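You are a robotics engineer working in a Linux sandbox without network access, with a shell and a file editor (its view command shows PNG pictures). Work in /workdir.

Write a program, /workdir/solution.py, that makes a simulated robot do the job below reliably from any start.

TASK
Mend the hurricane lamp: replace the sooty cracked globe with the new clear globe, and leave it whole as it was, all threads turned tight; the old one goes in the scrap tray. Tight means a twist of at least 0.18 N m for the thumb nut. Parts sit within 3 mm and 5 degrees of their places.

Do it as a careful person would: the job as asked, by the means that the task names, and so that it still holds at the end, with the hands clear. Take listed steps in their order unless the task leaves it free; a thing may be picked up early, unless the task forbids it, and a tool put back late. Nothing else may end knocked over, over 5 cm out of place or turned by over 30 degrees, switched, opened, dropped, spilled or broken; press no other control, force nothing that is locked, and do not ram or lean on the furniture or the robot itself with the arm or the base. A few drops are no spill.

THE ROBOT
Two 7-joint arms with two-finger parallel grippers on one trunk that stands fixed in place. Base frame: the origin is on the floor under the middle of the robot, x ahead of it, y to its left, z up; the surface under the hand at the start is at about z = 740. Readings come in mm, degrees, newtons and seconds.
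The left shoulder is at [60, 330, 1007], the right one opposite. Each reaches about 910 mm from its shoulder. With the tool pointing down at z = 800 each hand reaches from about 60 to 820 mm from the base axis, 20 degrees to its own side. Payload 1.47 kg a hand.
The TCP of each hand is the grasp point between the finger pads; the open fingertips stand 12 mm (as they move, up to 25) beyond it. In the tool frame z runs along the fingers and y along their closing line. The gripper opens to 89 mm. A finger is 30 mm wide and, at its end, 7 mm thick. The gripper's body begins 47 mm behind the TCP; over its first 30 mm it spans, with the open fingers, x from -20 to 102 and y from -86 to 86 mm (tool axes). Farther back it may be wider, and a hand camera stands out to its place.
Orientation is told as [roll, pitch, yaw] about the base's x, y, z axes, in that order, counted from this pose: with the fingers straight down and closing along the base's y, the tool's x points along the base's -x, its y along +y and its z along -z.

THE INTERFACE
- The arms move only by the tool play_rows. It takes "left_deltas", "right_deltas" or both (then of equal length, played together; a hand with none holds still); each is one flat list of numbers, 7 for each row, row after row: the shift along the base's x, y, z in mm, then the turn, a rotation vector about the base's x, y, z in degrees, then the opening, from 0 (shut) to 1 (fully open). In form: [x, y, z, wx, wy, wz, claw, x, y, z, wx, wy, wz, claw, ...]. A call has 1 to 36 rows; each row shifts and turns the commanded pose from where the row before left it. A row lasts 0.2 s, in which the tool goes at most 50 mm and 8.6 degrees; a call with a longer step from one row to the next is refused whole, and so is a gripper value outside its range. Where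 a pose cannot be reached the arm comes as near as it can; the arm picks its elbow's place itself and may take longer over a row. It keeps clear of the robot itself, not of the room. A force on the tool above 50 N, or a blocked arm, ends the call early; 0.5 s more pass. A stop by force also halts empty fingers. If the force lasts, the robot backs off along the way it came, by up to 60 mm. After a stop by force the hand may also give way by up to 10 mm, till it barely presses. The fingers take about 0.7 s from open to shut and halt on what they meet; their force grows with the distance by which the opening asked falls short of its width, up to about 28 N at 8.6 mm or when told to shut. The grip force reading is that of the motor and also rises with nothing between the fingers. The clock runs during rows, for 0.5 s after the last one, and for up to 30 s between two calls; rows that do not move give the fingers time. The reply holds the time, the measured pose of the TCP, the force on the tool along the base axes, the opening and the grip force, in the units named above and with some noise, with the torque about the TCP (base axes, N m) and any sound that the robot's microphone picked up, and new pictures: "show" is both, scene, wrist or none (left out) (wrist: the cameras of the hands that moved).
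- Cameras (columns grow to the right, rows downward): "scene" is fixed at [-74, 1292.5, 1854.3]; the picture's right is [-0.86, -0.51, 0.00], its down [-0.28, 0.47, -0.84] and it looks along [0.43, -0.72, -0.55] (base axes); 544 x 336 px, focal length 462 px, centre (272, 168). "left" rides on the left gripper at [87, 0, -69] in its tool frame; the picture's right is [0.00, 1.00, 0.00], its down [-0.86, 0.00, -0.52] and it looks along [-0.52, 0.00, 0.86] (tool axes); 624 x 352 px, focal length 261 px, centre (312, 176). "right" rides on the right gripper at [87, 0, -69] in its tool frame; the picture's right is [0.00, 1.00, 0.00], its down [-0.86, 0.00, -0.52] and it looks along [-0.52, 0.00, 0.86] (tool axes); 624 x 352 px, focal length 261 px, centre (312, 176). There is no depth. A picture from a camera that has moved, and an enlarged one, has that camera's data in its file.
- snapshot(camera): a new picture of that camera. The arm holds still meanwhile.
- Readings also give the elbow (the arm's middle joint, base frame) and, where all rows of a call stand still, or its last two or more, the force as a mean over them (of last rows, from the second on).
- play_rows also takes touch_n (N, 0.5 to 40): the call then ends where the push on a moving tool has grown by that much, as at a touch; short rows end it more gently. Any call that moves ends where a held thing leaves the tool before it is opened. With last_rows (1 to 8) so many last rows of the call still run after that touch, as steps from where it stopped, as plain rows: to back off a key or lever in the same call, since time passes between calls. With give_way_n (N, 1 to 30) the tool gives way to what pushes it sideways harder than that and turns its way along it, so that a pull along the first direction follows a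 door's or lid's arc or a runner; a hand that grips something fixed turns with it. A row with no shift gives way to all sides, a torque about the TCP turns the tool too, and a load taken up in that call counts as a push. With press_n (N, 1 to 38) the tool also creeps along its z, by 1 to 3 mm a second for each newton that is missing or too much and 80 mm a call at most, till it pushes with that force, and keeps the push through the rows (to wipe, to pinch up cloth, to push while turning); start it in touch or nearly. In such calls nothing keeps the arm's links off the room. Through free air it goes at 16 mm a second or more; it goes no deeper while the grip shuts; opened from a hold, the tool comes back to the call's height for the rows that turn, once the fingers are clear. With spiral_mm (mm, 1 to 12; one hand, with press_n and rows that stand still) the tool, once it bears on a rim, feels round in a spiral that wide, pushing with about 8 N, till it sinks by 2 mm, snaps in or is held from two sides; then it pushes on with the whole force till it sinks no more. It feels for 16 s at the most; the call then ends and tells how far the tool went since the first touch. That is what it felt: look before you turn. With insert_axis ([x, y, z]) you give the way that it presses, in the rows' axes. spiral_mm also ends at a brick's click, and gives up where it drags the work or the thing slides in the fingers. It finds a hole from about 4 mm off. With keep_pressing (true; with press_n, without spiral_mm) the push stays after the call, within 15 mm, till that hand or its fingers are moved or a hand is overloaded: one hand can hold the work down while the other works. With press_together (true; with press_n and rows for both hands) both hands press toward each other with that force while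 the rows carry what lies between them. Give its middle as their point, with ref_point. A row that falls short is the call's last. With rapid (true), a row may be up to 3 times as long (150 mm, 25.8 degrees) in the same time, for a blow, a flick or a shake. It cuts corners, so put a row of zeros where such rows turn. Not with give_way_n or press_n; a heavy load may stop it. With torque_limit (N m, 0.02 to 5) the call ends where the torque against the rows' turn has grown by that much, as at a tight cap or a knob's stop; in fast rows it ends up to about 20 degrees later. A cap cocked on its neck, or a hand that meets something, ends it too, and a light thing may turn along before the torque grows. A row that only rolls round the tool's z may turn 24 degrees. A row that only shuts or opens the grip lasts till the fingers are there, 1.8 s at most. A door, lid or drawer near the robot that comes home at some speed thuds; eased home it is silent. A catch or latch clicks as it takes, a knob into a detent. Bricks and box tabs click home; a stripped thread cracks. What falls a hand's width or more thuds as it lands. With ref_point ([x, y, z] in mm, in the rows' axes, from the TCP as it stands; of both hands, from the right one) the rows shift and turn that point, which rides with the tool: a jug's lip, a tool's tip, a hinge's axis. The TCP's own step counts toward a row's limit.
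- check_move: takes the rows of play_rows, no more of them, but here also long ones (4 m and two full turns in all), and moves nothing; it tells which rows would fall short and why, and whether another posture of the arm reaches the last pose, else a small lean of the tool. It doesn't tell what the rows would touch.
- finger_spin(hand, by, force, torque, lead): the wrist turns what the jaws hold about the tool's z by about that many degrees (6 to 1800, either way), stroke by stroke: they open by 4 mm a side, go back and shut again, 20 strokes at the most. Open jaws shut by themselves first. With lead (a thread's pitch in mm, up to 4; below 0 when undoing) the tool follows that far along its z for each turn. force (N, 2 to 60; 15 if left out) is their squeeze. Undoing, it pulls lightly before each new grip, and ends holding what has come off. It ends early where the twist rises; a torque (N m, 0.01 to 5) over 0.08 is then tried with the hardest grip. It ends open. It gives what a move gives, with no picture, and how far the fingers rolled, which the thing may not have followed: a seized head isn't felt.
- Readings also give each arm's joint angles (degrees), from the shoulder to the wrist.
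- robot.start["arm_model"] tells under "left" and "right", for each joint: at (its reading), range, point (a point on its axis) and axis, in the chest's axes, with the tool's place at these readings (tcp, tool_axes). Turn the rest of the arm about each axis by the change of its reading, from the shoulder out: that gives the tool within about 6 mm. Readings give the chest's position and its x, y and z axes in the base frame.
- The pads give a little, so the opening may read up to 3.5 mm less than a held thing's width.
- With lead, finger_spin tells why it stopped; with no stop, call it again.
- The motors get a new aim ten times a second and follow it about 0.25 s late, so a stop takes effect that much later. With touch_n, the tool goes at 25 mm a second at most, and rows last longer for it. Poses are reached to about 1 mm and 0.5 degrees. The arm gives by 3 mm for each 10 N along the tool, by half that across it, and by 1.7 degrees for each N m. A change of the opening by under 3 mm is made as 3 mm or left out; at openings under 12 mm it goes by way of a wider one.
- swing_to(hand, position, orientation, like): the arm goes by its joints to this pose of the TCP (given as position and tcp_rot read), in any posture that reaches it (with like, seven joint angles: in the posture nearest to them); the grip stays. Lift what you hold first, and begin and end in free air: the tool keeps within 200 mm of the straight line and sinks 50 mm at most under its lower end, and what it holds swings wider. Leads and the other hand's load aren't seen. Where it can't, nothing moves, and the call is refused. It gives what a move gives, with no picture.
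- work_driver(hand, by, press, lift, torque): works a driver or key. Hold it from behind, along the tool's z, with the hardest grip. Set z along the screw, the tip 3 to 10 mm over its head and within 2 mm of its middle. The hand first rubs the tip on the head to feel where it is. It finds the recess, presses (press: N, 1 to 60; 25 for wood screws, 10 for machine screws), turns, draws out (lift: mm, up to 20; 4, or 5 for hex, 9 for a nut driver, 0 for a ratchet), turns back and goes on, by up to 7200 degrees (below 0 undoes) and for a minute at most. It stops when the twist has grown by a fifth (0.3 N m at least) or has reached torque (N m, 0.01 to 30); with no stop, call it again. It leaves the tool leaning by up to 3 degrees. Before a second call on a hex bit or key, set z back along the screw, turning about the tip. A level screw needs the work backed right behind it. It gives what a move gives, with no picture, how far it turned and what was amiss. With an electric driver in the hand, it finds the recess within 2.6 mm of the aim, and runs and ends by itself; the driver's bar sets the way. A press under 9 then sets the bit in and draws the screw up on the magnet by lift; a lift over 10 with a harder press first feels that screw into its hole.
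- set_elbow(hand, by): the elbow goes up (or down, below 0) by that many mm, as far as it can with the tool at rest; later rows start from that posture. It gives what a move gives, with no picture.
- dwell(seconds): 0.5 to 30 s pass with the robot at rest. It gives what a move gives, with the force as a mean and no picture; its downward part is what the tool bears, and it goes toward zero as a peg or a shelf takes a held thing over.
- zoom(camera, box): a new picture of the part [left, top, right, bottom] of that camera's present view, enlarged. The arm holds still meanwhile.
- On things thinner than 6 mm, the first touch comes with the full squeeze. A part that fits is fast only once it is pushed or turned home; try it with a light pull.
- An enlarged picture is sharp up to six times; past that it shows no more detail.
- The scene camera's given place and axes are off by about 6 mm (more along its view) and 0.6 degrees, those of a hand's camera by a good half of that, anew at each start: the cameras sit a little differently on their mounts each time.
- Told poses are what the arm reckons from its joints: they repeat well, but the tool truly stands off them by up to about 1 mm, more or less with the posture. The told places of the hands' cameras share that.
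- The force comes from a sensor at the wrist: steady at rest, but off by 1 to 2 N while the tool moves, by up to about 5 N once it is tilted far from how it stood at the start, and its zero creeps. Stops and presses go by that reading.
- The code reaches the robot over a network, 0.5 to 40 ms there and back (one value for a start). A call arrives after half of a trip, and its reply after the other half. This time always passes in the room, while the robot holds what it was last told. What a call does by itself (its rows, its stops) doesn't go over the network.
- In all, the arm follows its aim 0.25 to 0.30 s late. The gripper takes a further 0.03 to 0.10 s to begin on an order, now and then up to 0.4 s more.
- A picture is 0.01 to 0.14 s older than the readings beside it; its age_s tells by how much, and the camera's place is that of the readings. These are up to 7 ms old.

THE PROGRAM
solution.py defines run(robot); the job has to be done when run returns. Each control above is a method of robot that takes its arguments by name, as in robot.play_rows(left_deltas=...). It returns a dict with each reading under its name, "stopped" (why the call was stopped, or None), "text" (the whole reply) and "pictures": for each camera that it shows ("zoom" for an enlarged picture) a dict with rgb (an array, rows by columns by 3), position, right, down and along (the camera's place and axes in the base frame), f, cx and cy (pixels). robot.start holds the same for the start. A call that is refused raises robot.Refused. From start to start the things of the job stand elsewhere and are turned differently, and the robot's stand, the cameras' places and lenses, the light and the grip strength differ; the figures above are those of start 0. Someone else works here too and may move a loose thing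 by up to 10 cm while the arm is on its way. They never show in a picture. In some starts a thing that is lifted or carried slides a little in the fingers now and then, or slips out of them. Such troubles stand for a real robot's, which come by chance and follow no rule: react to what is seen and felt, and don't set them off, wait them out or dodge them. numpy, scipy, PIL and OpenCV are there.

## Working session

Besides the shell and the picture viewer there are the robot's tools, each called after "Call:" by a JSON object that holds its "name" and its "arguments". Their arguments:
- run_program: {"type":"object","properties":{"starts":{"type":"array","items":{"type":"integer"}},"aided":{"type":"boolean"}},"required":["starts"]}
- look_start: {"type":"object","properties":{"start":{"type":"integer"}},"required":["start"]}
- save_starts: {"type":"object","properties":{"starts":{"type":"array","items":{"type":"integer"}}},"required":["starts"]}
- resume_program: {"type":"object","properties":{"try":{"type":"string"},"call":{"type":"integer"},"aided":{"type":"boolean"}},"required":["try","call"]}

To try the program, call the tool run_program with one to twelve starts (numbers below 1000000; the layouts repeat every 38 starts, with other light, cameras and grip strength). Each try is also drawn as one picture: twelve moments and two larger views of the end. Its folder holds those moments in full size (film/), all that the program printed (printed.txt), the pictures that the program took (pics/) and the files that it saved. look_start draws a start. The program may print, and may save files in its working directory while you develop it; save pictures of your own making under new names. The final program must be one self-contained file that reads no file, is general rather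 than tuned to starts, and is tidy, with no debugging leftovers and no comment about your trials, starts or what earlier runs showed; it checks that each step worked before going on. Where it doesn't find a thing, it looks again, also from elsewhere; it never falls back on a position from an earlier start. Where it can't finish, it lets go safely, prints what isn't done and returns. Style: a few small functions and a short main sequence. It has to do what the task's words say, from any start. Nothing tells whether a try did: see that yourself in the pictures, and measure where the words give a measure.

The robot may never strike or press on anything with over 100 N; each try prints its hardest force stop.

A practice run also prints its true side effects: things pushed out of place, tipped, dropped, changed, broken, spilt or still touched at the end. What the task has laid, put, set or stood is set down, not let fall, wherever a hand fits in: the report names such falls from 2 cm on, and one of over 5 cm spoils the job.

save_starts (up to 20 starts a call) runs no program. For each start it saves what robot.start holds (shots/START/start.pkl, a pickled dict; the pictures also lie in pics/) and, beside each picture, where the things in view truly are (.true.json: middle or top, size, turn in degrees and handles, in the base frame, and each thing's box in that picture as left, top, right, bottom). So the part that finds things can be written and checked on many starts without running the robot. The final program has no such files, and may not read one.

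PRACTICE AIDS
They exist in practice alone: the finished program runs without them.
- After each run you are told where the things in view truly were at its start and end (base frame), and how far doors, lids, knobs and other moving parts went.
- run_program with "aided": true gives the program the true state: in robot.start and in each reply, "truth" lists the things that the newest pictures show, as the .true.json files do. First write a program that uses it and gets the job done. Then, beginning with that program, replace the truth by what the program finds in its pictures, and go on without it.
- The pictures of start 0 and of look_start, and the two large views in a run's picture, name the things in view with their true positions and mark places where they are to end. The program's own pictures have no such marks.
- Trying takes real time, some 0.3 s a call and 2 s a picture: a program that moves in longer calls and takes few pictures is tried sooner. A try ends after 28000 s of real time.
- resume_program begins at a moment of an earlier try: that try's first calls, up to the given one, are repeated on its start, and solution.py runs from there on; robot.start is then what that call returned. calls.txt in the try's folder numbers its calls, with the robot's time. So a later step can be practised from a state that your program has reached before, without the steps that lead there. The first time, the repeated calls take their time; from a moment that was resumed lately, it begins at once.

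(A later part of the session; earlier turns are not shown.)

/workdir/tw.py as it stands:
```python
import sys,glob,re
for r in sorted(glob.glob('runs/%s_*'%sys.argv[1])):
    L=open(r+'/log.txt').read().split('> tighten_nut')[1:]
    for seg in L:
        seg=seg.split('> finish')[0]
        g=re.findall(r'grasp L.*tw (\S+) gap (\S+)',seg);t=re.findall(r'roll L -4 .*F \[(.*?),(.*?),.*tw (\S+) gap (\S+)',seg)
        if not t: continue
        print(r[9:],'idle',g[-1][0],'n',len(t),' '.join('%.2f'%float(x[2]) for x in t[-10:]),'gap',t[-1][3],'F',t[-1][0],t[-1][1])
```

```bash
cd /workdir; cat p1.py; cat hooks.py mk.sh lg.sh rl.sh; ls runs | tail -30; diff p2.py p2_v5.py; diff p3.py p3_v5.py
```

```text
# ---------------------------------------------------------------- seeing

def white_balance(picture, gain):
    """Gains that give the table its usual green, if the picture shows enough of it; `gain` is a first guess."""
    rgb = picture["rgb"][::2, ::2].reshape(-1, 3).astype(float)
    for _ in range(3):
        r, g, b = (rgb * gain).T
        green = (g > 1.09 * r) & (g > 0.86 * b) & (g > 50)
        if green.mean() > 0.2:
            gain = TABLE_COLOUR / np.median(rgb[green], axis=0)
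    return gain


class View:
    """A picture, split into layers of colour, with its camera."""

    def __init__(self, picture, gain, mount):
        self.told = picture["position"], np.column_stack([picture["right"], picture["down"], picture["along"]])
        self.f, self.middle = picture["f"], np.array([picture["cx"], picture["cy"]]) - 0.5
        self.remount(mount)
        r, g, b = np.moveaxis((picture["rgb"] * gain).astype(np.float32), 2, 0)
        light = (r + g + b) / 3
        brass = ramp(np.minimum(r, g) - b, 5, 45)
        blue = ramp(b - g, 18, 42)
        green = ramp((g - r) / (g + 10), 0.08, 0.13) * (1 - blue)
        grey = (1 - green) * (1 - blue) * (1 - brass)
        self.layers = {
            "seen": np.ones_like(light), "light": light, "brass": brass, "blue": blue, "blue light": ramp(b, 0, 255),
            "paint": blue * ramp(b, 110, 160),
            "gold": brass * ramp(r, 90, 170),
            "bare": green * ramp(light, 165, 150) * ramp(light, 65, 85),
            "white": ramp(light, 150, 175),
            "glass": green * ramp(light, 135, 150),
            "lit glass": ramp(g - r, 8, 16) * ramp(b - g, 55, 40) * ramp(b, 150, 170),
            "soot": grey * ramp(light, 135, 115),
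            "lit soot": grey * ramp(light, 180, 165) * ramp(b - r, 15, 5),
        }

    def hide(self, points):
        """Leave out what this cloud of points covers."""
        cv2.fillConvexPoly(self.layers["seen"], cv2.convexHull(self.pixel(points).astype(np.int32)), 0)

    def remount(self, mount):
        """Correct the told place of the camera by a shift and a turn along its own axes."""
        position, frame = self.told
        self.origin = position + frame @ mount[:3]
        self.frame = frame @ Rotation.from_rotvec(mount[3:], degrees=True).as_matrix()

    def pixel(self, points):
        local = (points - self.origin) @ self.frame
        return self.middle + self.f * local[..., :2] / np.maximum(local[..., 2:], 1)

    def on_level(self, pixel, z):
        ray = self.frame @ [*(pixel - self.middle) / self.f, 1]
        return self.origin + ray * (z - self.origin[2]) / ray[2]

    def sample(self, layer, points):
        return cv2.remap(self.layers[layer], self.pixel(points).astype(np.float32), None, cv2.INTER_LINEAR)


def grid(centre, half, cell):
    steps = np.arange(-round(half / cell), round(half / cell) + 1) * cell
    return np.stack(np.meshgrid(steps, steps, [0], indexing="ij"), -1)[:, :, 0] + centre


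def plan(views, layer, points):
    """What the views together show of a layer at these points; "ridge" stands for thin bright lines."""
    if layer == "ridge":
        cell = points[1, 0, 0] - points[0, 0, 0]
        maps = [view.sample("light", points) for view in views]
        maps = [ramp(ndimage.gaussian_filter(m, 0.8 / cell) - ndimage.gaussian_filter(m, 3.5 / cell), 0, 4) for m in maps]
    else:
        maps = [view.sample(layer, points) for view in views]
    seen = [view.sample("seen", points) for view in views]
    return (sum(m * s for m, s in zip(maps, seen)) + 0.003) / (sum(seen) + 0.01)


def ring(inner, outer):
    return lambda u, v: (inner <= np.hypot(u, v)) & (np.hypot(u, v) < outer)


def square(inner, outer):
    return lambda u, v: (inner <= np.maximum(abs(u), abs(v))) & (np.maximum(abs(u), abs(v)) < outer)


def bars(along, across):
    """Four rectangles, mirrored about both axes."""
    return lambda u, v: (along[0] <= abs(u)) & (abs(u) < along[1]) & (across[0] <= abs(v)) & (abs(v) < across[1])


def patch(along, across):
    """Two rectangles, mirrored about the first axis."""
    return lambda u, v: (along[0] <= u) & (u < along[1]) & (across[0] <= abs(v)) & (abs(v) < across[1])


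def vase(inner, outer):
    """A band round the outline of a globe on its side, counted from its belly; its neck points along the first axis."""
    def outline(u, v):
        beyond = np.maximum(abs(u - 9) - 58, abs(v) - np.interp(u, [-39, -17, 0, 19, 41], [28, 36, 38.5, 34, 27]))
        return (inner <= beyond) & (beyond < outer)
    return outline


class Shape:
    """How a thing looks from above. Each part is (layer, height over its foot, outline, whether the layer is there)."""

    def __init__(self, size, cell, parts, yaws=(0,)):
        self.size, self.cell, self.parts, self.yaws = size, cell, parts, yaws

    def scores(self, views, centre, half):
        """The places round `centre`, how well the thing fits at each (0 to 1), and turned how."""
        points, local = grid(centre, half + self.size, self.cell), grid(0, self.size, self.cell)
        maps = [plan(views, layer, points + height * UP) for layer, height, _, _ in self.parts]
        scores = np.ones((len(self.yaws), *points.shape[:2]), np.float32)
        for score, yaw in zip(scores, self.yaws):
            for layer_map, (_, _, outline, there) in zip(maps, self.parts):
                mask = outline(local @ unit(yaw), local @ unit(yaw + 90))
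                share = cv2.filter2D(layer_map, -1, mask / mask.sum())
                score *= share if there else 1 - share
        return points, scores.max(0) * (apart(points, centre) <= half), np.take(self.yaws, scores.argmax(0))

    def find(self, views, centre, half):
        points, score, yaw = self.scores(views, centre, half)
        best = np.unravel_index(score.argmax(), score.shape)
        return points[best], float(yaw[best]), float(score[best])


TANK = Shape(90, 3, [("blue", 32, ring(44, 57), True), ("bare", 15, ring(72, 88), True)])
POSTS = Shape(74, 1.5, [("brass", 179, bars((66, 70), (0, 2)), True)], np.arange(0, 180, 1.5))
NUTS = Shape(82, 1.5, [("gold", 185, lambda u, v: ring(5, 12)(abs(u) - POST_RADIUS, v), True)], np.arange(0, 180, 1.5))
NUT = Shape(20, 1, [("gold", 14, ring(5, 11), True), ("gold", 14, ring(15, 19), False)])
BRASS_BIT = Shape(28, 2, [("brass", 10, ring(0, 9), True), ("brass", 10, ring(20, 28), False)])
NUT_ON_EDGE = Shape(17, 0.5, [("brass", 12, patch((-3, 7), (0, 12)), True), ("brass", 12, patch((-7, -3), (0, 6)), True),
                              ("brass", 12, patch((-7, -4), (8, 13)), False), ("brass", 12, patch((8, 11), (0, 13)), False)],
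                    np.arange(0, 360, 4))
CROWN = Shape(86, 2, [("blue", 13, bars((36, 80), (0, 10)), True), ("blue", 13, bars((45, 82), (13, 20)), False),
                      ("blue", 13, bars((82, 86), (0, 10)), False), ("blue", 47, ring(0, 21), True)], np.arange(0, 180, 3))
CROWN_HOLE, NUT_HOLE = (Shape(8, 0.5, [(layer, 0, ring(4.6, 7), True), (layer, 0, ring(0, 3.2), False)]) for layer in ("paint", "gold"))
TRAY = Shape(110, 2, [("white", 4, square(0, 58), True), ("ridge", 25, square(66, 70), True),
                      ("white", 25, square(71, 78), False)], np.arange(0, 90, 3))
RIM = Shape(32, 1.25, [("ridge", 110, ring(24.5, 27), True), ("ridge", 110, ring(29, 32), False)])
NEW_GLOBE = Shape(32, 1.25, RIM.parts + [("glass", 45, ring(0, 32), True)])
OLD_GLOBE = Shape(38, 1.25, RIM.parts[:1] + [("soot", 55, ring(20, 36), True)])
NEW_FALLEN, OLD_FALLEN = (Shape(84, 2, [(layer, 35, vase(-14, -1), True), (layer, 35, vase(2, 9), False)], np.arange(0, 360, 6))
                          for layer in ("lit glass", "lit soot"))
GALLERY = Shape(58, 1.25, [("ridge", 65, ring(31, 34), True), ("blue", 32, ring(46, 57), True)])


def fit_circle(view, layer, centre, radius, edge=1):
    """Centre and radius of a level circle: a bright line (edge 0), or where the layer ends (1) or begins (-1)."""
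    ways = np.array([unit(angle) for angle in range(0, 360, 4)])
    model = np.column_stack([ways[:, :2], np.ones(len(ways))])
    radii = radius + np.arange(-2 - min(2.5, radius / 3), 2 + min(2.5, radius / 3), 0.1)
    for _ in range(2):
        points = centre + ways[:, None] * radii[:, None]
        profile = view.sample(layer, points)
        slope = edge * ndimage.gaussian_filter1d(profile, 3, order=1) if edge else ndimage.gaussian_filter1d(profile, 9, order=2)
        strength = -slope[:, 20:-20] * view.sample("seen", points)[:, 20:-20]
        found, peak = radii[20:-20][strength.argmax(1)], strength.max(1)
        clear = peak > 0.25 * np.percentile(peak, 75)
        fit = least_squares(lambda p: clear * (model @ p - found), [0, 0, radius], loss="cauchy", f_scale=0.2).x
        centre = centre + at(fit, 0)
    if np.mean(clear & (abs(model @ fit - found) < 0.6)) < 0.5:
        raise Setback("an outline is not clear in the picture")
    return centre, fit[2]


def stud_tip(view, guess):
    """The top of the stud nearest to the guess: the end of its brass streak that points away from the camera."""
    points = grid(at(guess, STUD_TIP), 30, 0.2)
    labels, count = ndimage.label(view.sample("brass", points) > 0.5)
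    away = bearing(guess - view.origin)
    tips = []
    for label in range(1, count + 1):
        streak = points[labels == label]
        along, across = streak @ unit(away), streak @ unit(away + 90)
        head = across[along > along.max() - 5]
        if 4.5 < np.ptp(head) < 7.5 and len(head) > 300:
            tips.append(at((along.max() - 2.1) * unit(away) + head.mean() * unit(away + 90), STUD_TIP))
    tip = min(tips, key=lambda t: apart(t, guess), default=None)
    if tip is None or apart(tip, guess) > 15:
        raise Setback("a stud is not in sight")
    return tip


# ---- dev hooks
import pickle, traceback, builtins, functools
_LOG=open('log.txt','w');_SH=[];_ST={'t':0,'depth':0,'truth':None,'where':[]}
def _f(x):
    if isinstance(x,np.ndarray): return str(np.round(x,2).tolist()) if x.size<=9 else 'arr'
    if isinstance(x,(float,np.floating)): return '%.3g'%x if abs(x)<10 else '%.1f'%x
    if isinstance(x,(tuple,list)): return '('+','.join(_f(y) for y in x)+')' if len(x)<=30 else '..'
    if isinstance(x,Thing): return x.name
    if isinstance(x,Hand): return x.side[0].upper()
    if isinstance(x,Shape): return next(k for k,v in globals().items() if v is x)
    if isinstance(x,(View,Bench)): return '_'
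    return getattr(x,'__name__',str(x))
def _log(*a): builtins.print('%6.1f'%_ST['t'],' '*_ST['depth'],*a,file=_LOG,flush=True)
def print(*a): builtins.print(*a);_log('PRINT',*a)
def _wrap(f,enter=False,state=False):
    @functools.wraps(f)
    def g(*a,**k):
        nm=f.__name__;ar=' '.join(s for s in map(_f,a) if s not in('_','(_)'))
        if enter: _log('>',nm,ar);_ST['depth']+=1;_ST['where'].append(nm)
        try: r=f(*a,**k)
        except Setback as e:
            if not enter: _log('!',nm,ar,e)
            raise
        finally:
            if enter: _ST['depth']-=1;_ST['where'].pop()
        if not enter:
            h=a[0]
            _log(nm,ar,'->',_f(r),*(['pos',_f(h.pos),'F',_f(h.force),'tw',_f(h.twist),'gap',h.gap,'J',_ST.get(h.side)] if state else []))
        return r
    return g
for _n in 'survey calibrate take_stock search measure_lamp pinpoint pick set_down put_aside remove_nut remove_crown scrap_old_globe fit_new_globe seat_globe fit_crown start_nut loosen_nuts run_down free_lamp tighten_nut finish stand_clear sight_tray fetch tip_nut lay_nut_flat edge_stance tap_home stand_up push_clear'.split():
    if _n in globals(): globals()[_n]=_wrap(globals()[_n],True)
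for _n in 'fit_circle stud_tip free_spot plan_carry still_on_lamp holds_fast plan_push fallen_grip'.split():
    if _n in globals(): globals()[_n]=_wrap(globals()[_n])
Shape.find=_wrap(Shape.find);Bench.place_lamp=_wrap(Bench.place_lamp)
for _n in 'lower grasp settle roll creep'.split(): setattr(Hand,_n,_wrap(getattr(Hand,_n),state=True))
_play=Hand.play
def _p(self,rows,point,stance,**k):
    try: return _play(self,rows,point,stance,**k)
    except Setback as e: _log('! play call',_ST.get('n'),self.side,e,'to',_f(point),_f(stance),'pos',_f(self.pos),'F',_f(self.force),'gap',self.gap,'J',_ST.get(self.side));raise
Hand.play=_p
_call=Hand.call
def _c(self,control,**k):
    r=_call(self,control,**k)
    _ST['n']=_ST.get('n',0)+1
    if 'time_s' in r: _ST['t']=r['time_s']
    if self.side+'_joint angles' in r: _ST[self.side]=[round(x) for x in r[self.side+'_joint angles']]
    if r.get('stopped') and 'asked' not in r['stopped'] or 'heard' in r['text']: _log('STOP call',_ST['n'],r.get('stopped'),[l for l in r['text'].split('\n') if 'heard' in l],_f(np.array(r[self.side+'_position'])))
    if control in('snapshot','zoom'):
        p=dict(list(r['pictures'].values())[0]);p['rgb']=cv2.imencode('.png',p['rgb'])[1]
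        _SH.append(dict(tag='/'.join(_ST['where']),pic=p,truth=r.get('truth'),pos=self.pos,axes=self.axes,gap=float(self.gap),gain=self.gain,mount=self.mount,side=self.side,zoom=control=='zoom',call=_ST['n']))
        tr=' '.join('%s%s%s'%(t['name'].split()[-1 if 'globe' not in t['name'] else 0][:5],[round(x) for x in t.get('centre')]+[round(t['yaw'])],'T%d'%t['tilt'] if t.get('tilt') else '') for t in r.get('truth') or [] if 'centre' in t and any(w in t['name'] for w in('lamp','globe','nut','scrap'))) if control=='snapshot' else ''
        _log('PIC',len(_SH)-1,'call',_ST['n'],control,tr.replace(', ',','))
    return r
Hand.call=_c
_run=run
def run(robot):
    try: _run(robot)
    except Exception: _log(traceback.format_exc());raise
    finally: pickle.dump(_SH,open('shots.pkl','wb'))
#!/bin/bash
cd /workdir; cat p0.py p1.py p2.py p3.py > final.py; cat final.py hooks.py $1 > solution.py; python -m pyflakes final.py 2>/dev/null; python -c "import ast;ast.parse(open('solution.py').read())"; wc -l final.py
#!/bin/bash
# lg.sh RUN regex [drop-names]
grep -E "$2" runs/$1/log.txt | sed -E "s/(${3:-zzz})\[[^]]*\](T[0-9]+)? ?//g; s/\.0([],)])/\1/g; s/, /,/g; s/  +/ /g" | cut -c1-${W:-200}
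#!/bin/bash
for r in $(ls runs | tail -${1:-1}); do echo == $r; W=150 ./lg.sh $r 'PIC|fallen|!|STOP|Error|line ' 'tank|crown|tray|nut' | awk '{k=$7$8} $2!="PIC" || (k!=p && $6!="zoom") {print} $2=="PIC" && $6!="zoom"{p=k}' | head -${2:-16}; done
053_start114
054_start123
055_start114
056_start100
057_start100
058_start100
059_start137
059_start138
059_start139
059_start140
059_start142
059_start143
059_start144
059_start145
059_start146
059_start147
059_start148
059_start149
060_start145
060_start150
060_start151
060_start152
060_start153
060_start154
060_start155
060_start156
060_start157
060_start158
060_start159
060_start160
87,90c87
<         """Whether the arm is neither folded nor stretched too far, with its wrist clear of the trunk and the other shoulder."""
<         wrist = point - 247 * axes_of(stance)[:, 2]
<         clear = wrist[0] > 180 and apart(wrist, SHOULDER[self.side] * [1, -1, 1]) > 200
<         return clear and FOLDED < self.stretch(point, stance) < STRETCHED
---
>         return FOLDED < self.stretch(point, stance) < STRETCHED
93,94c90,92
<         """False near a balk, and where the tool points back at the robot or so nearly along the forearm that it may spin."""
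<         if any(apart(point, p) < 200 and abs(stance - s).sum() < 40 for p, s in self.balks):
---
>         """False near a balk or the trunk, and where the tool points backward or so nearly along the forearm that it may spin."""
>         wrist = point - 247 * axes_of(stance)[:, 2]
>         if wrist[0] < 180 or any(apart(point, p) < 200 and abs(stance - s).sum() < 40 for p, s in self.balks):
220c218
<         The elbow is up with an upright tool; with a leaning one it may swing out to either side.
---
>         With a leaning tool the elbow may swing out to either side.
226,228c224,225
<         sway = 120 * unit(self.outward(wrist) + 90) * (stance[2] == 0)
<         bends = (-sway, 0, sway) if abs(stance[1]) > 20 else (110 * UP,)
<         forearm = np.vstack([np.linspace(wrist, (wrist + SHOULDER[self.side]) / 2 + bend, 5) for bend in bends])
---
>         sway = 120 * unit(self.outward(wrist) + 90) * (abs(stance[1]) > 20 and stance[2] == 0)
>         forearm = np.vstack([np.linspace(wrist, (wrist + SHOULDER[self.side]) / 2 + side * sway, 5) for side in (-1, 0, 1)])
649c649
<     hole, radius = fit_circle(view, "light", NUT_HOLE.find([view], top, 5)[0], 3.85, edge=-1)
---
>     hole, radius = fit_circle(view, "light", top, 3.85, edge=-1)
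712c712
<     holes = np.array([fit_circle(view, "blue light", CROWN_HOLE.find([view], hole, 26)[0], 3.7, edge=-1)[0] for hole in holes])
---
>     holes = np.array([fit_circle(view, "blue light", HOLE.find([view], hole, 26)[0], 3.7, edge=-1)[0] for hole in holes])
```

```bash
cd /workdir; W=260 ./lg.sh 060_start154 'fit_new|PIC|!|STOP|PRINT|grasp|> pick|plan_carry|lower' 'tank|crown|tray|nut|lamp|scrap' | awk '/fit_new/{p=1} p' | head -50; cat runs/060_start154/printed.txt; ls runs/060_start154; python tw.py 060
```

```text
 413.4 > fit_new_globe 
 417.1 PIC 26 call 248 snapshot clear[544,-197,795,33] sooty[523,-15,799,-81] 
 417.1 PIC 27 call 249 zoom 
 417.1 ! stud_tip [557.95,261.17,740] a stud is not in sight
 418.3 PIC 28 call 251 snapshot clear[544,-197,795,33] sooty[523,-15,799,-81] 
 418.3 PIC 29 call 252 zoom 
 418.3 plan_carry (L) new globe [583.8,199.78,796] -> (L,[-47.34,8,0],[-33.96,8,0])
 428.2 PIC 30 call 256 snapshot clear[544,-197,795,33] sooty[523,-15,799,-81] 
 428.2 PIC 31 call 257 zoom 
 428.2 > pick L new globe [-47.34,8,0] 12
 433.6 grasp L new globe -> None pos [542.2,-196.6,856.4] F [0.6,0.1,0] tw -0.01 gap 53.2 J [38,52,16,62,-14,60,7]
 436.7 STOP call 263 stopped in row 7 (left hand): the held thing left the tool; the commanded pose is now the measured one [] [540.8,-195.4,982.7]
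 436.7 ! play call 263 left the new globe slipped out of the fingers to [541.34,-194.8,1002.4] [-47.34,8,0] pos [540.8,-195.4,982.7] F [0.4,0.3,0.4] gap 0.0 J [41,50,16,44,-13,80,5]
 436.7 PRINT fit new globe: the new globe slipped out of the fingers
 453.7 PIC 32 call 274 snapshot clear[421,-229,777,146]T102 sooty[523,-15,799,-81]
 455.2 PIC 33 call 276 snapshot clear[421,-229,777,146]T102 sooty[523,-15,799,-81]
 458.0 PIC 34 call 278 snapshot clear[421,-229,777,146]T102 sooty[523,-15,799,-81]
 459.5 PIC 35 call 280 snapshot clear[421,-229,777,146]T102 sooty[523,-15,799,-81]
 459.5 > fit_new_globe 
 495.9 PIC 36 call 284 snapshot clear[421,-229,777,146]T102 sooty[523,-15,799,-81] 
 520.2 > pick L new globe [-162,-10,0] 15
 525.5 grasp L new globe -> None pos [375.7,-245.6,771.2] F [0,-0.2,-0.2] tw 0.01 gap 52.8 J [37,58,42,76,-51,64,-72]
 543.7 lower L [300,70,844] -> 3.3 pos [299.4,70.1,847.3] F [1.2,-1.5,0] tw -0.27 gap 52.8 J [-70,91,67,136,-8,59,-108]
 564.4 PIC 37 call 310 snapshot clear[292,70,795,67] sooty[523,-15,799,-81] 
 564.4 PIC 38 call 311 zoom 
 564.4 ! stud_tip [556.48,261.32,740] a stud is not in sight
 565.6 PIC 39 call 313 snapshot clear[292,70,795,67] sooty[523,-15,799,-81] 
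 565.6 PIC 40 call 314 zoom 
 565.6 plan_carry (L) new globe [583.51,199.73,796] -> (L,[-47.38,0,0],[-23.97,0,0])
 574.8 PIC 41 call 318 snapshot clear[292,70,795,67] sooty[523,-15,799,-81] 
 574.8 PIC 42 call 319 zoom 
 575.7 PIC 43 call 321 snapshot clear[292,70,795,67] sooty[523,-15,799,-81] 
 575.7 PIC 44 call 322 zoom 
 575.7 > pick L new globe [-47.38,0,0] 12
 581.2 grasp L new globe -> None pos [289.8,69.8,855.7] F [0.6,-0.1,-0.6] tw 0.02 gap 53.6 J [10,-17,39,151,16,44,-11]
 584.2 STOP call 328 None ['heard: thud'] [290.2,70.1,982.1]
 584.5 STOP call 329 stopped in row 1 (left hand): the held thing left the tool; the commanded pose is now the measured one [] [290.8,70.2,981.1]
 584.5 ! play call 329 left the new globe slipped out of the fingers to [473.79,154.49,981.7] [-23.97,0,0] pos [290.8,70.2,981.1] F [0.4,0.1,-0.8] gap 23.6 J [11,-30,32,138,16,68,-14]
 584.5 PRINT fit new globe: the new globe slipped out of the fingers
 586.9 STOP call 331 None ['heard: crash'] [290.8,70.4,1014.3]
 599.5 PIC 45 call 340 snapshot clear[5183,-2893,-60029,-130]T122 sooty[523,-15,799,-81]
 601.0 PIC 46 call 342 snapshot clear[5183,-2893,-60029,-130]T122 sooty[523,-15,799,-81]
 603.8 PIC 47 call 344 snapshot clear[5183,-2893,-60029,-130]T122 sooty[523,-15,799,-81]
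 605.4 PIC 48 call 346 snapshot clear[5183,-2893,-60029,-130]T122 sooty[523,-15,799,-81]
 605.4 PRINT fit new globe: the new globe is not in sight
 649.4 PIC 49 call 357 snapshot clear[5183,-2893,-60029,-130]T122 sooty[523,-15,799,-81]
 650.8 PIC 50 call 359 snapshot clear[5183,-2893,-60029,-130]T122 sooty[523,-15,799,-81]
 653.7 PIC 51 call 361 snapshot clear[5183,-2893,-60029,-130]T122 sooty[523,-15,799,-81]
 655.2 PIC 52 call 363 snapshot clear[5183,-2893,-60029,-130]T122 sooty[523,-15,799,-81]
 655.2 PRINT fit new globe: the new globe is not in sight
fit new globe: the new globe slipped out of the fingers
fit new globe: the new globe slipped out of the fingers
fit new globe: the new globe is not in sight
fit new globe: the new globe is not in sight
fit new globe: the new globe is not in sight
fit new globe: the new globe is not in sight
fit new globe: the new globe is not in sight
fit new globe: the new globe is not in sight
fit new globe: the new globe is not in sight
Not done: fit new globe, fit crown, start nut, start nut, tighten nut, tighten nut, finish
calls.txt
film
film.png
log.txt
pics
printed.txt
shots.pkl
solution.py
start145 idle 0.02 n 10 0.00 0.05 0.11 0.13 0.17 0.25 0.21 0.27 0.43 0.45 gap 23.9 F 2.5  -0.8
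start145 idle 0.01 n 12 0.11 0.03 0.02 -0.02 0.12 0.20 0.21 0.25 0.31 0.30 gap 23.9 F -1.1  -3.4
start150 idle 0 n 11 0.11 0.04 0.05 -0.02 0.17 0.20 0.26 0.27 0.26 0.45 gap 23.5 F 1.1  -1.5
start150 idle 0.07 n 8 0.09 0.12 0.15 0.24 0.30 0.38 0.35 0.39 gap 24.5 F 0.1  0.1
start150 idle -0.02 n 10 0.13 -0.04 0.05 -0.02 0.18 0.27 0.26 0.44 0.34 0.40 gap 24.1 F 0.1  0.9
start151 idle -0.01 n 12 0.06 -0.01 -0.04 0.11 0.14 0.23 0.20 0.37 0.30 0.37 gap 23.9 F -0.3  -0.3
start151 idle -0.04 n 15 0.10 0.03 -0.03 0.10 0.15 0.28 0.36 0.38 0.34 0.41 gap 24.4 F 0.5  -0.2
start152 idle -0.03 n 12 0.06 0.01 -0.01 0.08 0.13 0.19 0.22 0.29 0.34 0.36 gap 23.6 F -0.5  -3.0
start152 idle -0.05 n 14 -0.07 0.08 0.13 0.11 0.11 0.27 0.35 0.39 0.41 0.32 gap 24.4 F 0.5  2.4
start153 idle 0.02 n 13 0.16 0.07 0.04 -0.06 0.18 0.23 0.30 0.30 0.38 0.42 gap 24.0 F 0.9  -1.2
start153 idle 0 n 12 0.08 0.05 0.00 0.02 0.15 0.24 0.21 0.33 0.35 0.39 gap 24.0 F -1.2  2.7
start155 idle -0.02 n 12 0.10 0.08 0.15 0.12 0.15 0.21 0.37 0.47 0.46 0.35 gap 24.1 F 1.0  -0.9
start155 idle -0.05 n 9 0.06 0.09 0.10 0.16 0.21 0.22 0.30 0.29 0.35 gap 24.1 F 0.8  2.6
start156 idle -0.03 n 13 0.04 0.01 -0.04 0.04 0.12 0.17 0.28 0.23 0.34 0.35 gap 24.0 F 1.7  -1.3
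start156 idle -0.02 n 18 0.10 0.06 0.03 -0.04 0.01 0.33 0.35 0.35 0.36 0.37 gap 24.3 F 1.1  -0.5
start157 idle -0.01 n 35 -0.03 -0.01 0.01 -0.03 -0.02 0.01 -0.01 -0.01 0.01 -0.01 gap 25.3 F 0.4  -0.3
start157 idle 0.02 n 13 0.04 0.04 0.07 0.12 0.15 0.21 0.27 0.28 0.39 0.47 gap 24.0 F 2.7  -4.7
start157 idle -0.02 n 35 -0.02 -0.01 -0.04 0.00 0.01 -0.02 -0.02 -0.02 -0.02 0.00 gap 24.0 F 0.0  -0.1
start157 idle -0.01 n 12 0.08 0.01 -0.05 0.02 0.15 0.19 0.24 0.33 0.40 0.37 gap 24.0 F 2.1  1.8
start158 idle 0 n 13 0.03 -0.03 0.07 0.15 0.16 0.18 0.23 0.29 0.37 0.41 gap 24.0 F 2.9  -1.1
start158 idle 0 n 12 0.07 0.02 -0.03 0.04 0.13 0.17 0.19 0.25 0.29 0.39 gap 24.0 F 1.1  -0.4
start160 idle -0.02 n 12 0.09 0.15 0.04 0.03 -0.06 0.17 0.17 0.31 0.34 0.43 gap 23.6 F 1.5  -1.7
start160 idle -0.01 n 7 0.12 0.08 0.20 0.18 0.30 0.36 0.36 gap 23.9 F -2.4  1.4
```

```bash
cd /workdir; W=260 ./lg.sh 060_start160 'fit_new|PIC|!|STOP|PRINT|grasp|> pick|plan_carry|lower' 'tank|crown|tray|nut|lamp|scrap' | awk '/fit_new/{p=1} p' | head -30; grep -h "slipped" runs/*/log.txt | grep "play call" | cut -c1-220 | sed -E 's/  +/ /g'
```

```text
 432.8 > fit_new_globe 
 437.6 PIC 27 call 266 snapshot clear[728,89,795,-143] sooty[772,-146,799,-128] 
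 437.6 PIC 28 call 267 zoom 
 437.6 plan_carry (L) new globe [496.43,8.59,796] -> (L,[-19.67,8,0],[-66.37,8,0])
 445.6 PIC 29 call 271 snapshot clear[728,89,795,-143] sooty[772,-146,799,-128] 
 445.6 PIC 30 call 272 zoom 
 445.6 > pick L new globe [-19.67,8,0] 12
 451.0 grasp L new globe -> None pos [729.3,90.5,856.6] F [-0.7,-0.2,0.2] tw 0.01 gap 53.9 J [3,53,29,64,-26,61,12]
 453.3 STOP call 278 stopped in row 4 (left hand): the held thing left the tool; the commanded pose is now the measured one [] [728.6,91.3,931]
 453.3 ! play call 278 left the new globe slipped out of the fingers to [728.9,90.5,982.6] [-19.67,8,0] pos [728.6,91.3,931] F [0,0,0.3] gap 0.0 J [4,50,30,56,-24,71,10]
 453.3 PRINT fit new globe: the new globe slipped out of the fingers
 467.2 PIC 31 call 289 snapshot clear[729,88,795,-146] sooty[772,-146,799,-128]
 468.7 PIC 32 call 291 snapshot clear[729,88,795,-146] sooty[772,-146,799,-128]
 471.5 PIC 33 call 293 snapshot clear[729,88,795,-146] sooty[772,-146,799,-128]
 473.1 PIC 34 call 295 snapshot clear[729,88,795,-146] sooty[772,-146,799,-128]
 473.1 > fit_new_globe 
 504.7 PIC 35 call 298 snapshot clear[729,88,795,-146] sooty[772,-146,799,-128] 
 504.7 PIC 36 call 299 zoom 
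 504.7 plan_carry (L) new globe [496.48,8.53,796] -> (L,[-19.73,8,0],[-66.37,8,0])
 513.1 PIC 37 call 303 snapshot clear[729,88,795,-146] sooty[772,-146,799,-128] 
 513.1 PIC 38 call 304 zoom 
 513.1 > pick L new globe [-19.73,8,0] 12
 518.0 grasp L new globe -> None pos [729.8,89.7,856.1] F [-0.7,-0.1,0.2] tw 0.01 gap 53.6 J [5,53,26,63,-24,61,11]
 525.6 PIC 39 call 313 snapshot clear[496,9,921,164] sooty[772,-146,799,-128] 
 533.3 lower L [496.64,9.69,912.1] -> 0.000841 pos [497.3,9.2,912.1] F [-0.7,-0.2,0.4] tw 0.01 gap 53.3 J [-8,17,46,113,-11,48,-23]
 539.2 PIC 40 call 321 snapshot clear[496,8,851,163] sooty[772,-146,799,-128] 
 539.2 PIC 41 call 322 zoom 
 549.2 PIC 42 call 326 snapshot clear[496,8,851,163] sooty[772,-146,799,-128] 
 549.2 > pick L crown [-12,0,0] 15
 555.1 grasp L crown -> None pos [562.1,189.5,788.1] F [-0.4,-0.2,0.5] tw 0 gap 43.7 J [-11,28,28,116,-19,41,17]
 291.7 ! play call 198 left the thumb nut slipped out of the fingers to [562.62, 48.8, 959.3] [130.77, 0.0, 0.0] pos [562.7, 48.8, 959.3] F [1.0, 0.1, 0.2] gap 0.0 J [39, 21, -12, 91, 5, 68, 157]
 224.8 ! play call 164 left the thumb nut slipped out of the fingers to [409.9, 299.96, 779.5] [-4.9, 0.0, 0.0] pos [409.3, 299.5, 852.1] F [0.3, 0.7, 0.4] gap 0.0 J [-5, -12, 10, 151, 4, 42, -2]
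 700.5 ! play call 478 left the thumb nut slipped out of the fingers to [499.98, 239.91, 959.0] [-11.56, 0.0, 0.0] pos [465.9, 224.2, 958.8] F [-0.3, 0.8, -0.5] gap 0.0 J [10, -9, 4, 128, 1, 61, -48]
 195.3 ! play call 128 left the thumb nut slipped out of the fingers to [658.45, 275.42, 959.8] [154.79, 0.0, 0.0] pos [658.3, 275.3, 959.7] F [0.4, 0.2, -0.3] gap 0.0 J [12, 26, -8, 84, 4, 70, 158]
 366.8 ! play call 240 left the old globe slipped out of the fingers to [604.18, 82.03, 982.5] [18.72, 12.0, 0.0] pos [511.4, 152.6, 981.8] F [-0.4, -0.3, 0.3] gap 0.0 J [31, -4, -6, 122, -11, 54, 50]
 315.1 ! play call 209 left the thumb nut slipped out of the fingers to [452.02, 219.0, 978.5] [144.2, 0.0, 0.0] pos [452.7, 219.0, 978.3] F [0.0, 0.5, 0.4] gap 0.0 J [3, -12, 12, 128, 3, 64, 158]
 211.1 ! play call 139 left the thumb nut slipped out of the fingers to [667.3, 160.4, 998.5] [144.47, 0.0, 0.0] pos [667.6, 160.5, 998.9] F [-0.2, -0.1, -0.3] gap 0.0 J [20, 33, -6, 66, 4, 81, 158]
 408.3 ! play call 254 right the old globe slipped out of the fingers to [519.63, 124.27, 982.5] [52.99, 0.0, 0.0] pos [502.0, 124.9, 982.5] F [0.2, 0.3, -0.4] gap 6.9 J [24, 39, 36, 66, -21, 82, 3]
 314.6 ! play call 197 left the thumb nut slipped out of the fingers to [579.94, 310.09, 978.5] [7.8, 0.0, 0.0] pos [663.1, 156.8, 978.1] F [-0.1, -0.3, 0.0] gap 0.0 J [26, 33, -14, 71, 8, 77, 156]
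 397.7 ! play call 244 left the old globe slipped out of the fingers to [704.79, 209.44, 982.0] [9.43, 0.0, 0.0] pos [704.7, 209.5, 982.3] F [0.7, 0.2, 0.0] gap 3.9 J [5, 41, 10, 57, -6, 83, 23]
 570.7 ! play call 356 left the thumb nut slipped out of the fingers to [521.48, 228.87, 972.0] [-12.35, 0.0, 0.0] pos [521.4, 228.6, 790.0] F [-0.2, -0.2, 0.1] gap 0.0 J [1, 17, 11, 128, -5, 35, 4]
 364.7 ! play call 220 left the crown slipped out of the fingers to [539.72, 109.67, 989.8] [5.38, 0.0, 0.0] pos [539.7, 110.0, 990.4] F [0.0, 0.1, 0.2] gap 5.5 J [19, 10, 6, 101, -2, 69, 32]
 436.7 ! play call 263 left the new globe slipped out of the fingers to [541.34, -194.8, 1002.4] [-47.34, 8.0, 0.0] pos [540.8, -195.4, 982.7] F [0.4, 0.3, 0.4] gap 0.0 J [41, 50, 16, 44, -13, 80, 5]
 584.5 ! play call 329 left the new globe slipped out of the fingers to [473.79, 154.49, 981.7] [-23.97, 0.0, 0.0] pos [290.8, 70.2, 981.1] F [0.4, 0.1, -0.8] gap 23.6 J [11, -30, 32, 138, 16, 68, -14]
 453.3 ! play call 278 left the new globe slipped out of the fingers to [728.9, 90.5, 982.6] [-19.67, 8.0, 0.0] pos [728.6, 91.3, 931.0] F [0.0, 0.0, 0.3] gap 0.0 J [4, 50, 30, 56, -24, 71, 10]
```

View /workdir/runs/060_start154/film.png

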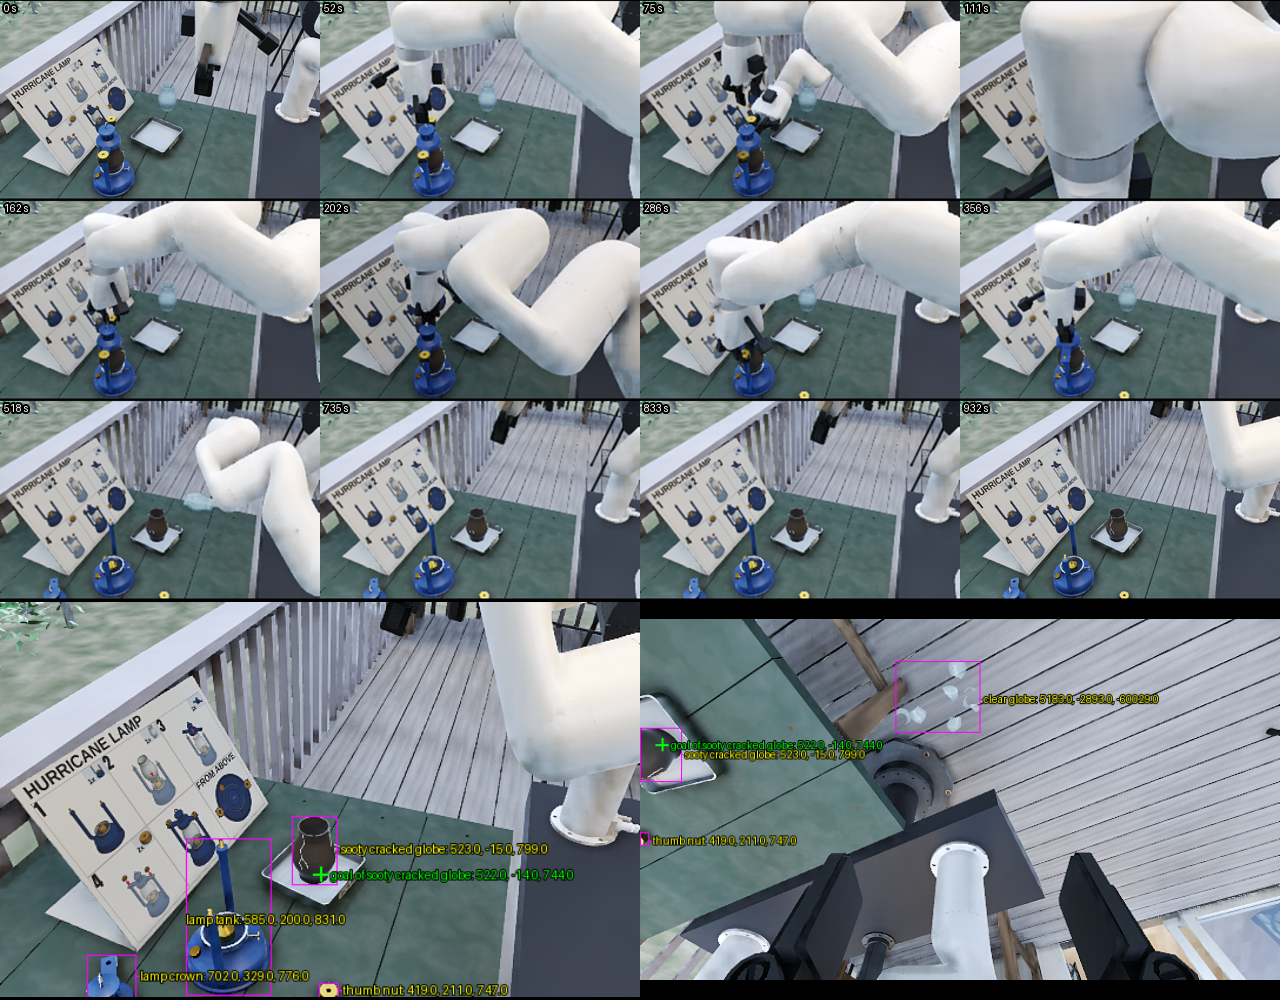

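```bash
cd /workdir; W=230 ./lg.sh 060_start157 'tighten|run_down|roll|PRINT|grasp|!' | awk '/tighten/{p=1} p' | grep -v "roll L -4 " | head -70
```

```text
 643.3 > tighten_nut thumb nut
 669.3 grasp R lamp -> None pos [541.9,238.8,880.1] F [-0.8,-0.8,2] tw -0.06 gap 14.1 J [64,55,1,67,-76,65,-64]
 679.1 roll L 150.0 -> True pos [667.6,167.3,977.4] F [0.5,-0.5,0.8] tw -0.01 gap 44.2 J [16,32,-2,71,1,77,150]
 682.6 grasp L thumb nut -> None pos [666.8,166.8,941.9] F [1.6,-0.2,0.6] tw 0.01 gap 25.3 J [16,33,-2,76,1,71,149]
 682.6 > run_down thumb nut
 685.7 roll L -300 -1.13 -> True pos [666.6,166.8,941] F [0.2,-0.5,0.5] tw 0.03 gap 25.3 J [-17,42,49,75,-31,77,-133]
 689.8 roll L 299.9 -> True pos [666.2,166.7,940.9] F [0.5,-0.4,0.6] tw -0.01 gap 35.8 J [16,33,-2,76,1,71,150]
 691.4 grasp L thumb nut -> None pos [666.9,167,940.9] F [2.3,-0.3,0.7] tw 0 gap 23.7 J [16,33,-2,76,1,71,150]
 694.5 roll L -300 -1.13 -> True pos [666.7,167,939.5] F [0.3,-0.1,0.6] tw -0.02 gap 23.7 J [-17,42,49,75,-31,76,-134]
 698.8 roll L 300.0 -> True pos [667,167,940.2] F [0.7,-0.2,0.6] tw 0 gap 35.5 J [16,33,-2,76,1,71,150]
 702.6 grasp L thumb nut -> None pos [666.2,166.8,940.6] F [2.3,0,0.8] tw 0 gap 25.3 J [16,33,-2,76,1,71,150]
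 705.8 roll L -300 -1.13 -> True pos [666.1,166.3,939.3] F [0.8,-1,0.7] tw -0.03 gap 25.3 J [-17,42,49,75,-32,76,-133]
 710.0 roll L 299.9 -> True pos [666,166,939.4] F [0.5,-0.3,0.6] tw 0 gap 35.8 J [16,33,-1,76,1,71,150]
 713.9 grasp L thumb nut -> None pos [666.5,167.2,939.6] F [0.8,-0.9,0.6] tw -0.01 gap 25.3 J [16,33,-1,76,1,71,149]
 717.0 roll L -300 -1.13 -> True pos [666.2,167.2,938.7] F [0.5,-1.5,0.6] tw 0.02 gap 25.3 J [-17,42,50,75,-32,77,-133]
 721.1 roll L 300.1 -> True pos [666.7,168,938.5] F [0.7,-0.8,0.7] tw 0 gap 35.8 J [17,33,-3,76,2,71,149]
 725.1 grasp L thumb nut -> None pos [667.2,166.8,938.7] F [3.3,-0.4,0.6] tw -0.01 gap 23.7 J [17,33,-3,76,2,71,149]
 731.4 roll L -300 -1.13 -> False pos [666.5,166.9,938.2] F [1.8,-0.3,0.7] tw -0.03 gap 23.7 J [-5,36,29,76,-18,73,-24]
 734.1 roll L 103.8 -> True pos [666.7,166.7,937.9] F [0.7,-0.2,0.7] tw 0 gap 35.5 J [8,33,10,76,-6,71,74]
 738.0 grasp L thumb nut -> None pos [666.8,166.9,939.3] F [1.5,-0.1,1.2] tw -0.01 gap 25.3 J [8,33,10,76,-6,71,74]
 770.6 PRINT tighten nut: a thumb nut does not come tight
 796.3 > tighten_nut thumb nut
 828.5 grasp R lamp -> None pos [542.3,234.3,877.6] F [-0.3,1.4,0.4] tw -0.14 gap 13.4 J [56,42,2,93,-122,45,-39]
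 839.8 roll L 150.0 -> True pos [665,165.5,972.5] F [0.1,-0.6,1.4] tw -0.01 gap 43.5 J [17,32,-3,72,2,76,149]
 845.4 grasp L thumb nut -> None pos [666,167.3,938.3] F [1.8,-0.4,1.2] tw 0 gap 24.3 J [17,33,-3,76,2,71,149]
 845.4 > run_down thumb nut
 847.6 roll L -300 -1.13 -> False pos [666,167,938.3] F [1.8,0.3,0.8] tw -0.05 gap 24.0 J [11,33,6,76,-4,71,108]
 849.6 roll L -36.2 -> True pos [666,167.1,938.4] F [0.6,-0.4,1] tw -0.02 gap 35.5 J [7,33,12,77,-7,71,74]
 853.5 grasp L thumb nut -> None pos [665.9,165.6,938.9] F [2.9,-2.2,0.9] tw 0.02 gap 25.0 J [7,33,12,77,-7,71,74]
 882.9 > tighten_nut thumb nut
 903.0 grasp R lamp -> None pos [661.5,154.4,880] F [0.7,-0.3,1.6] tw -0.05 gap 13.4 J [42,47,-13,83,108,38,60]
 913.3 roll L 150.0 -> True pos [550,237.4,977.8] F [0.9,-0.7,0.8] tw 0 gap 43.5 J [-1,5,12,109,-1,66,151]
 918.9 grasp L thumb nut -> None pos [550.8,237.7,942.5] F [0.9,0.6,0.9] tw 0 gap 25.3 J [-1,7,12,113,-2,60,151]
 918.9 > run_down thumb nut
 922.0 roll L -300 -1.13 -> True pos [550.7,237.9,941.3] F [0.5,1,0.8] tw 0.02 gap 25.3 J [-21,8,33,113,-5,60,-146]
 926.1 roll L 300.0 -> True pos [550.8,237.9,941.1] F [0.8,-0.3,0.7] tw -0.01 gap 35.8 J [1,7,10,113,-1,60,151]
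 930.0 grasp L thumb nut -> None pos [549.6,237.6,941.2] F [0.7,-0.3,0.8] tw -0.01 gap 23.7 J [1,7,10,113,-1,60,151]
 933.9 roll L -300 -1.13 -> True pos [549.6,237.6,940.4] F [1.1,-0.3,0.7] tw 0 gap 23.7 J [-20,8,32,113,-5,60,-146]
 938.0 roll L 300.0 -> True pos [550.1,238,940.3] F [0.7,-0.3,0.6] tw 0 gap 35.5 J [1,7,10,113,-1,60,151]
 939.6 grasp L thumb nut -> None pos [550.2,237.7,940.5] F [0.3,-0.7,1.2] tw -0.01 gap 25.3 J [1,7,10,113,-1,60,151]
 943.6 roll L -300 -1.13 -> True pos [550.4,238.2,939.5] F [0.8,1.3,0.9] tw -0.03 gap 25.3 J [-19,8,31,113,-5,60,-147]
 947.6 roll L 300.0 -> True pos [550.9,237.4,939.5] F [0.8,-0.9,0.6] tw -0.02 gap 35.8 J [2,7,9,113,-1,60,151]
 949.3 grasp L thumb nut -> None pos [550.7,237.5,939.4] F [1.1,-0.3,0.7] tw -0.01 gap 25.3 J [2,7,9,113,-1,60,151]
 952.6 roll L -300 -1.13 -> True pos [550.7,238.2,938.4] F [0.8,1.1,0.7] tw 0.02 gap 25.3 J [-19,8,31,113,-5,60,-146]
 956.7 roll L 300.0 -> True pos [549.8,237.8,938.2] F [1,-0.6,0.7] tw -0.01 gap 35.8 J [2,7,9,113,-1,60,151]
 960.6 grasp L thumb nut -> None pos [550.5,237.8,938.3] F [1.3,-0.4,0.7] tw -0.02 gap 23.7 J [2,7,9,113,-1,60,151]
 965.2 roll L -300 -1.13 -> False pos [549.9,238.1,937.9] F [0.5,0.3,0.7] tw -0.04 gap 23.7 J [-11,8,22,114,-4,60,18]
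 967.3 roll L 54.2 -> True pos [549.9,237.3,938] F [0.4,-0.3,0.6] tw -0.02 gap 35.5 J [-7,8,18,113,-3,60,71]
 971.4 grasp L thumb nut -> None pos [550.6,237.4,938.8] F [-1.2,1,0.9] tw -0.02 gap 25.0 J [-7,8,18,113,-3,60,71]
1004.9 PRINT tighten nut: a thumb nut does not come tight
1031.3 > tighten_nut thumb nut
1062.4 grasp R lamp -> None pos [665.8,152.5,878.1] F [0,0.4,0.9] tw 0.01 gap 14.1 J [15,67,17,54,68,64,65]
1071.6 roll L 150.0 -> True pos [550.4,238.3,973.4] F [1,-0.3,0.1] tw -0.02 gap 44.2 J [-2,6,13,110,-1,65,151]
1075.8 grasp L thumb nut -> None pos [550.3,237.5,938.5] F [1.3,0.3,0.6] tw -0.04 gap 24.0 J [-2,7,13,113,-2,60,151]
1075.8 > run_down thumb nut
1079.1 roll L -300 -1.13 -> False pos [550.1,237.4,938.2] F [0.6,-0.1,0.6] tw -0.11 gap 24.0 J [-6,7,18,114,-3,60,52]
1080.8 roll L 20.9 -> True pos [550.1,237.5,938.1] F [0.6,-0.3,0.7] tw -0.02 gap 35.5 J [-5,7,16,113,-2,60,73]
1084.8 grasp L thumb nut -> None pos [550.9,238.3,938.9] F [-0.9,0.7,0.7] tw -0.01 gap 25.6 J [-5,7,16,113,-2,60,73]
1123.5 PRINT The lamp is mended.
```

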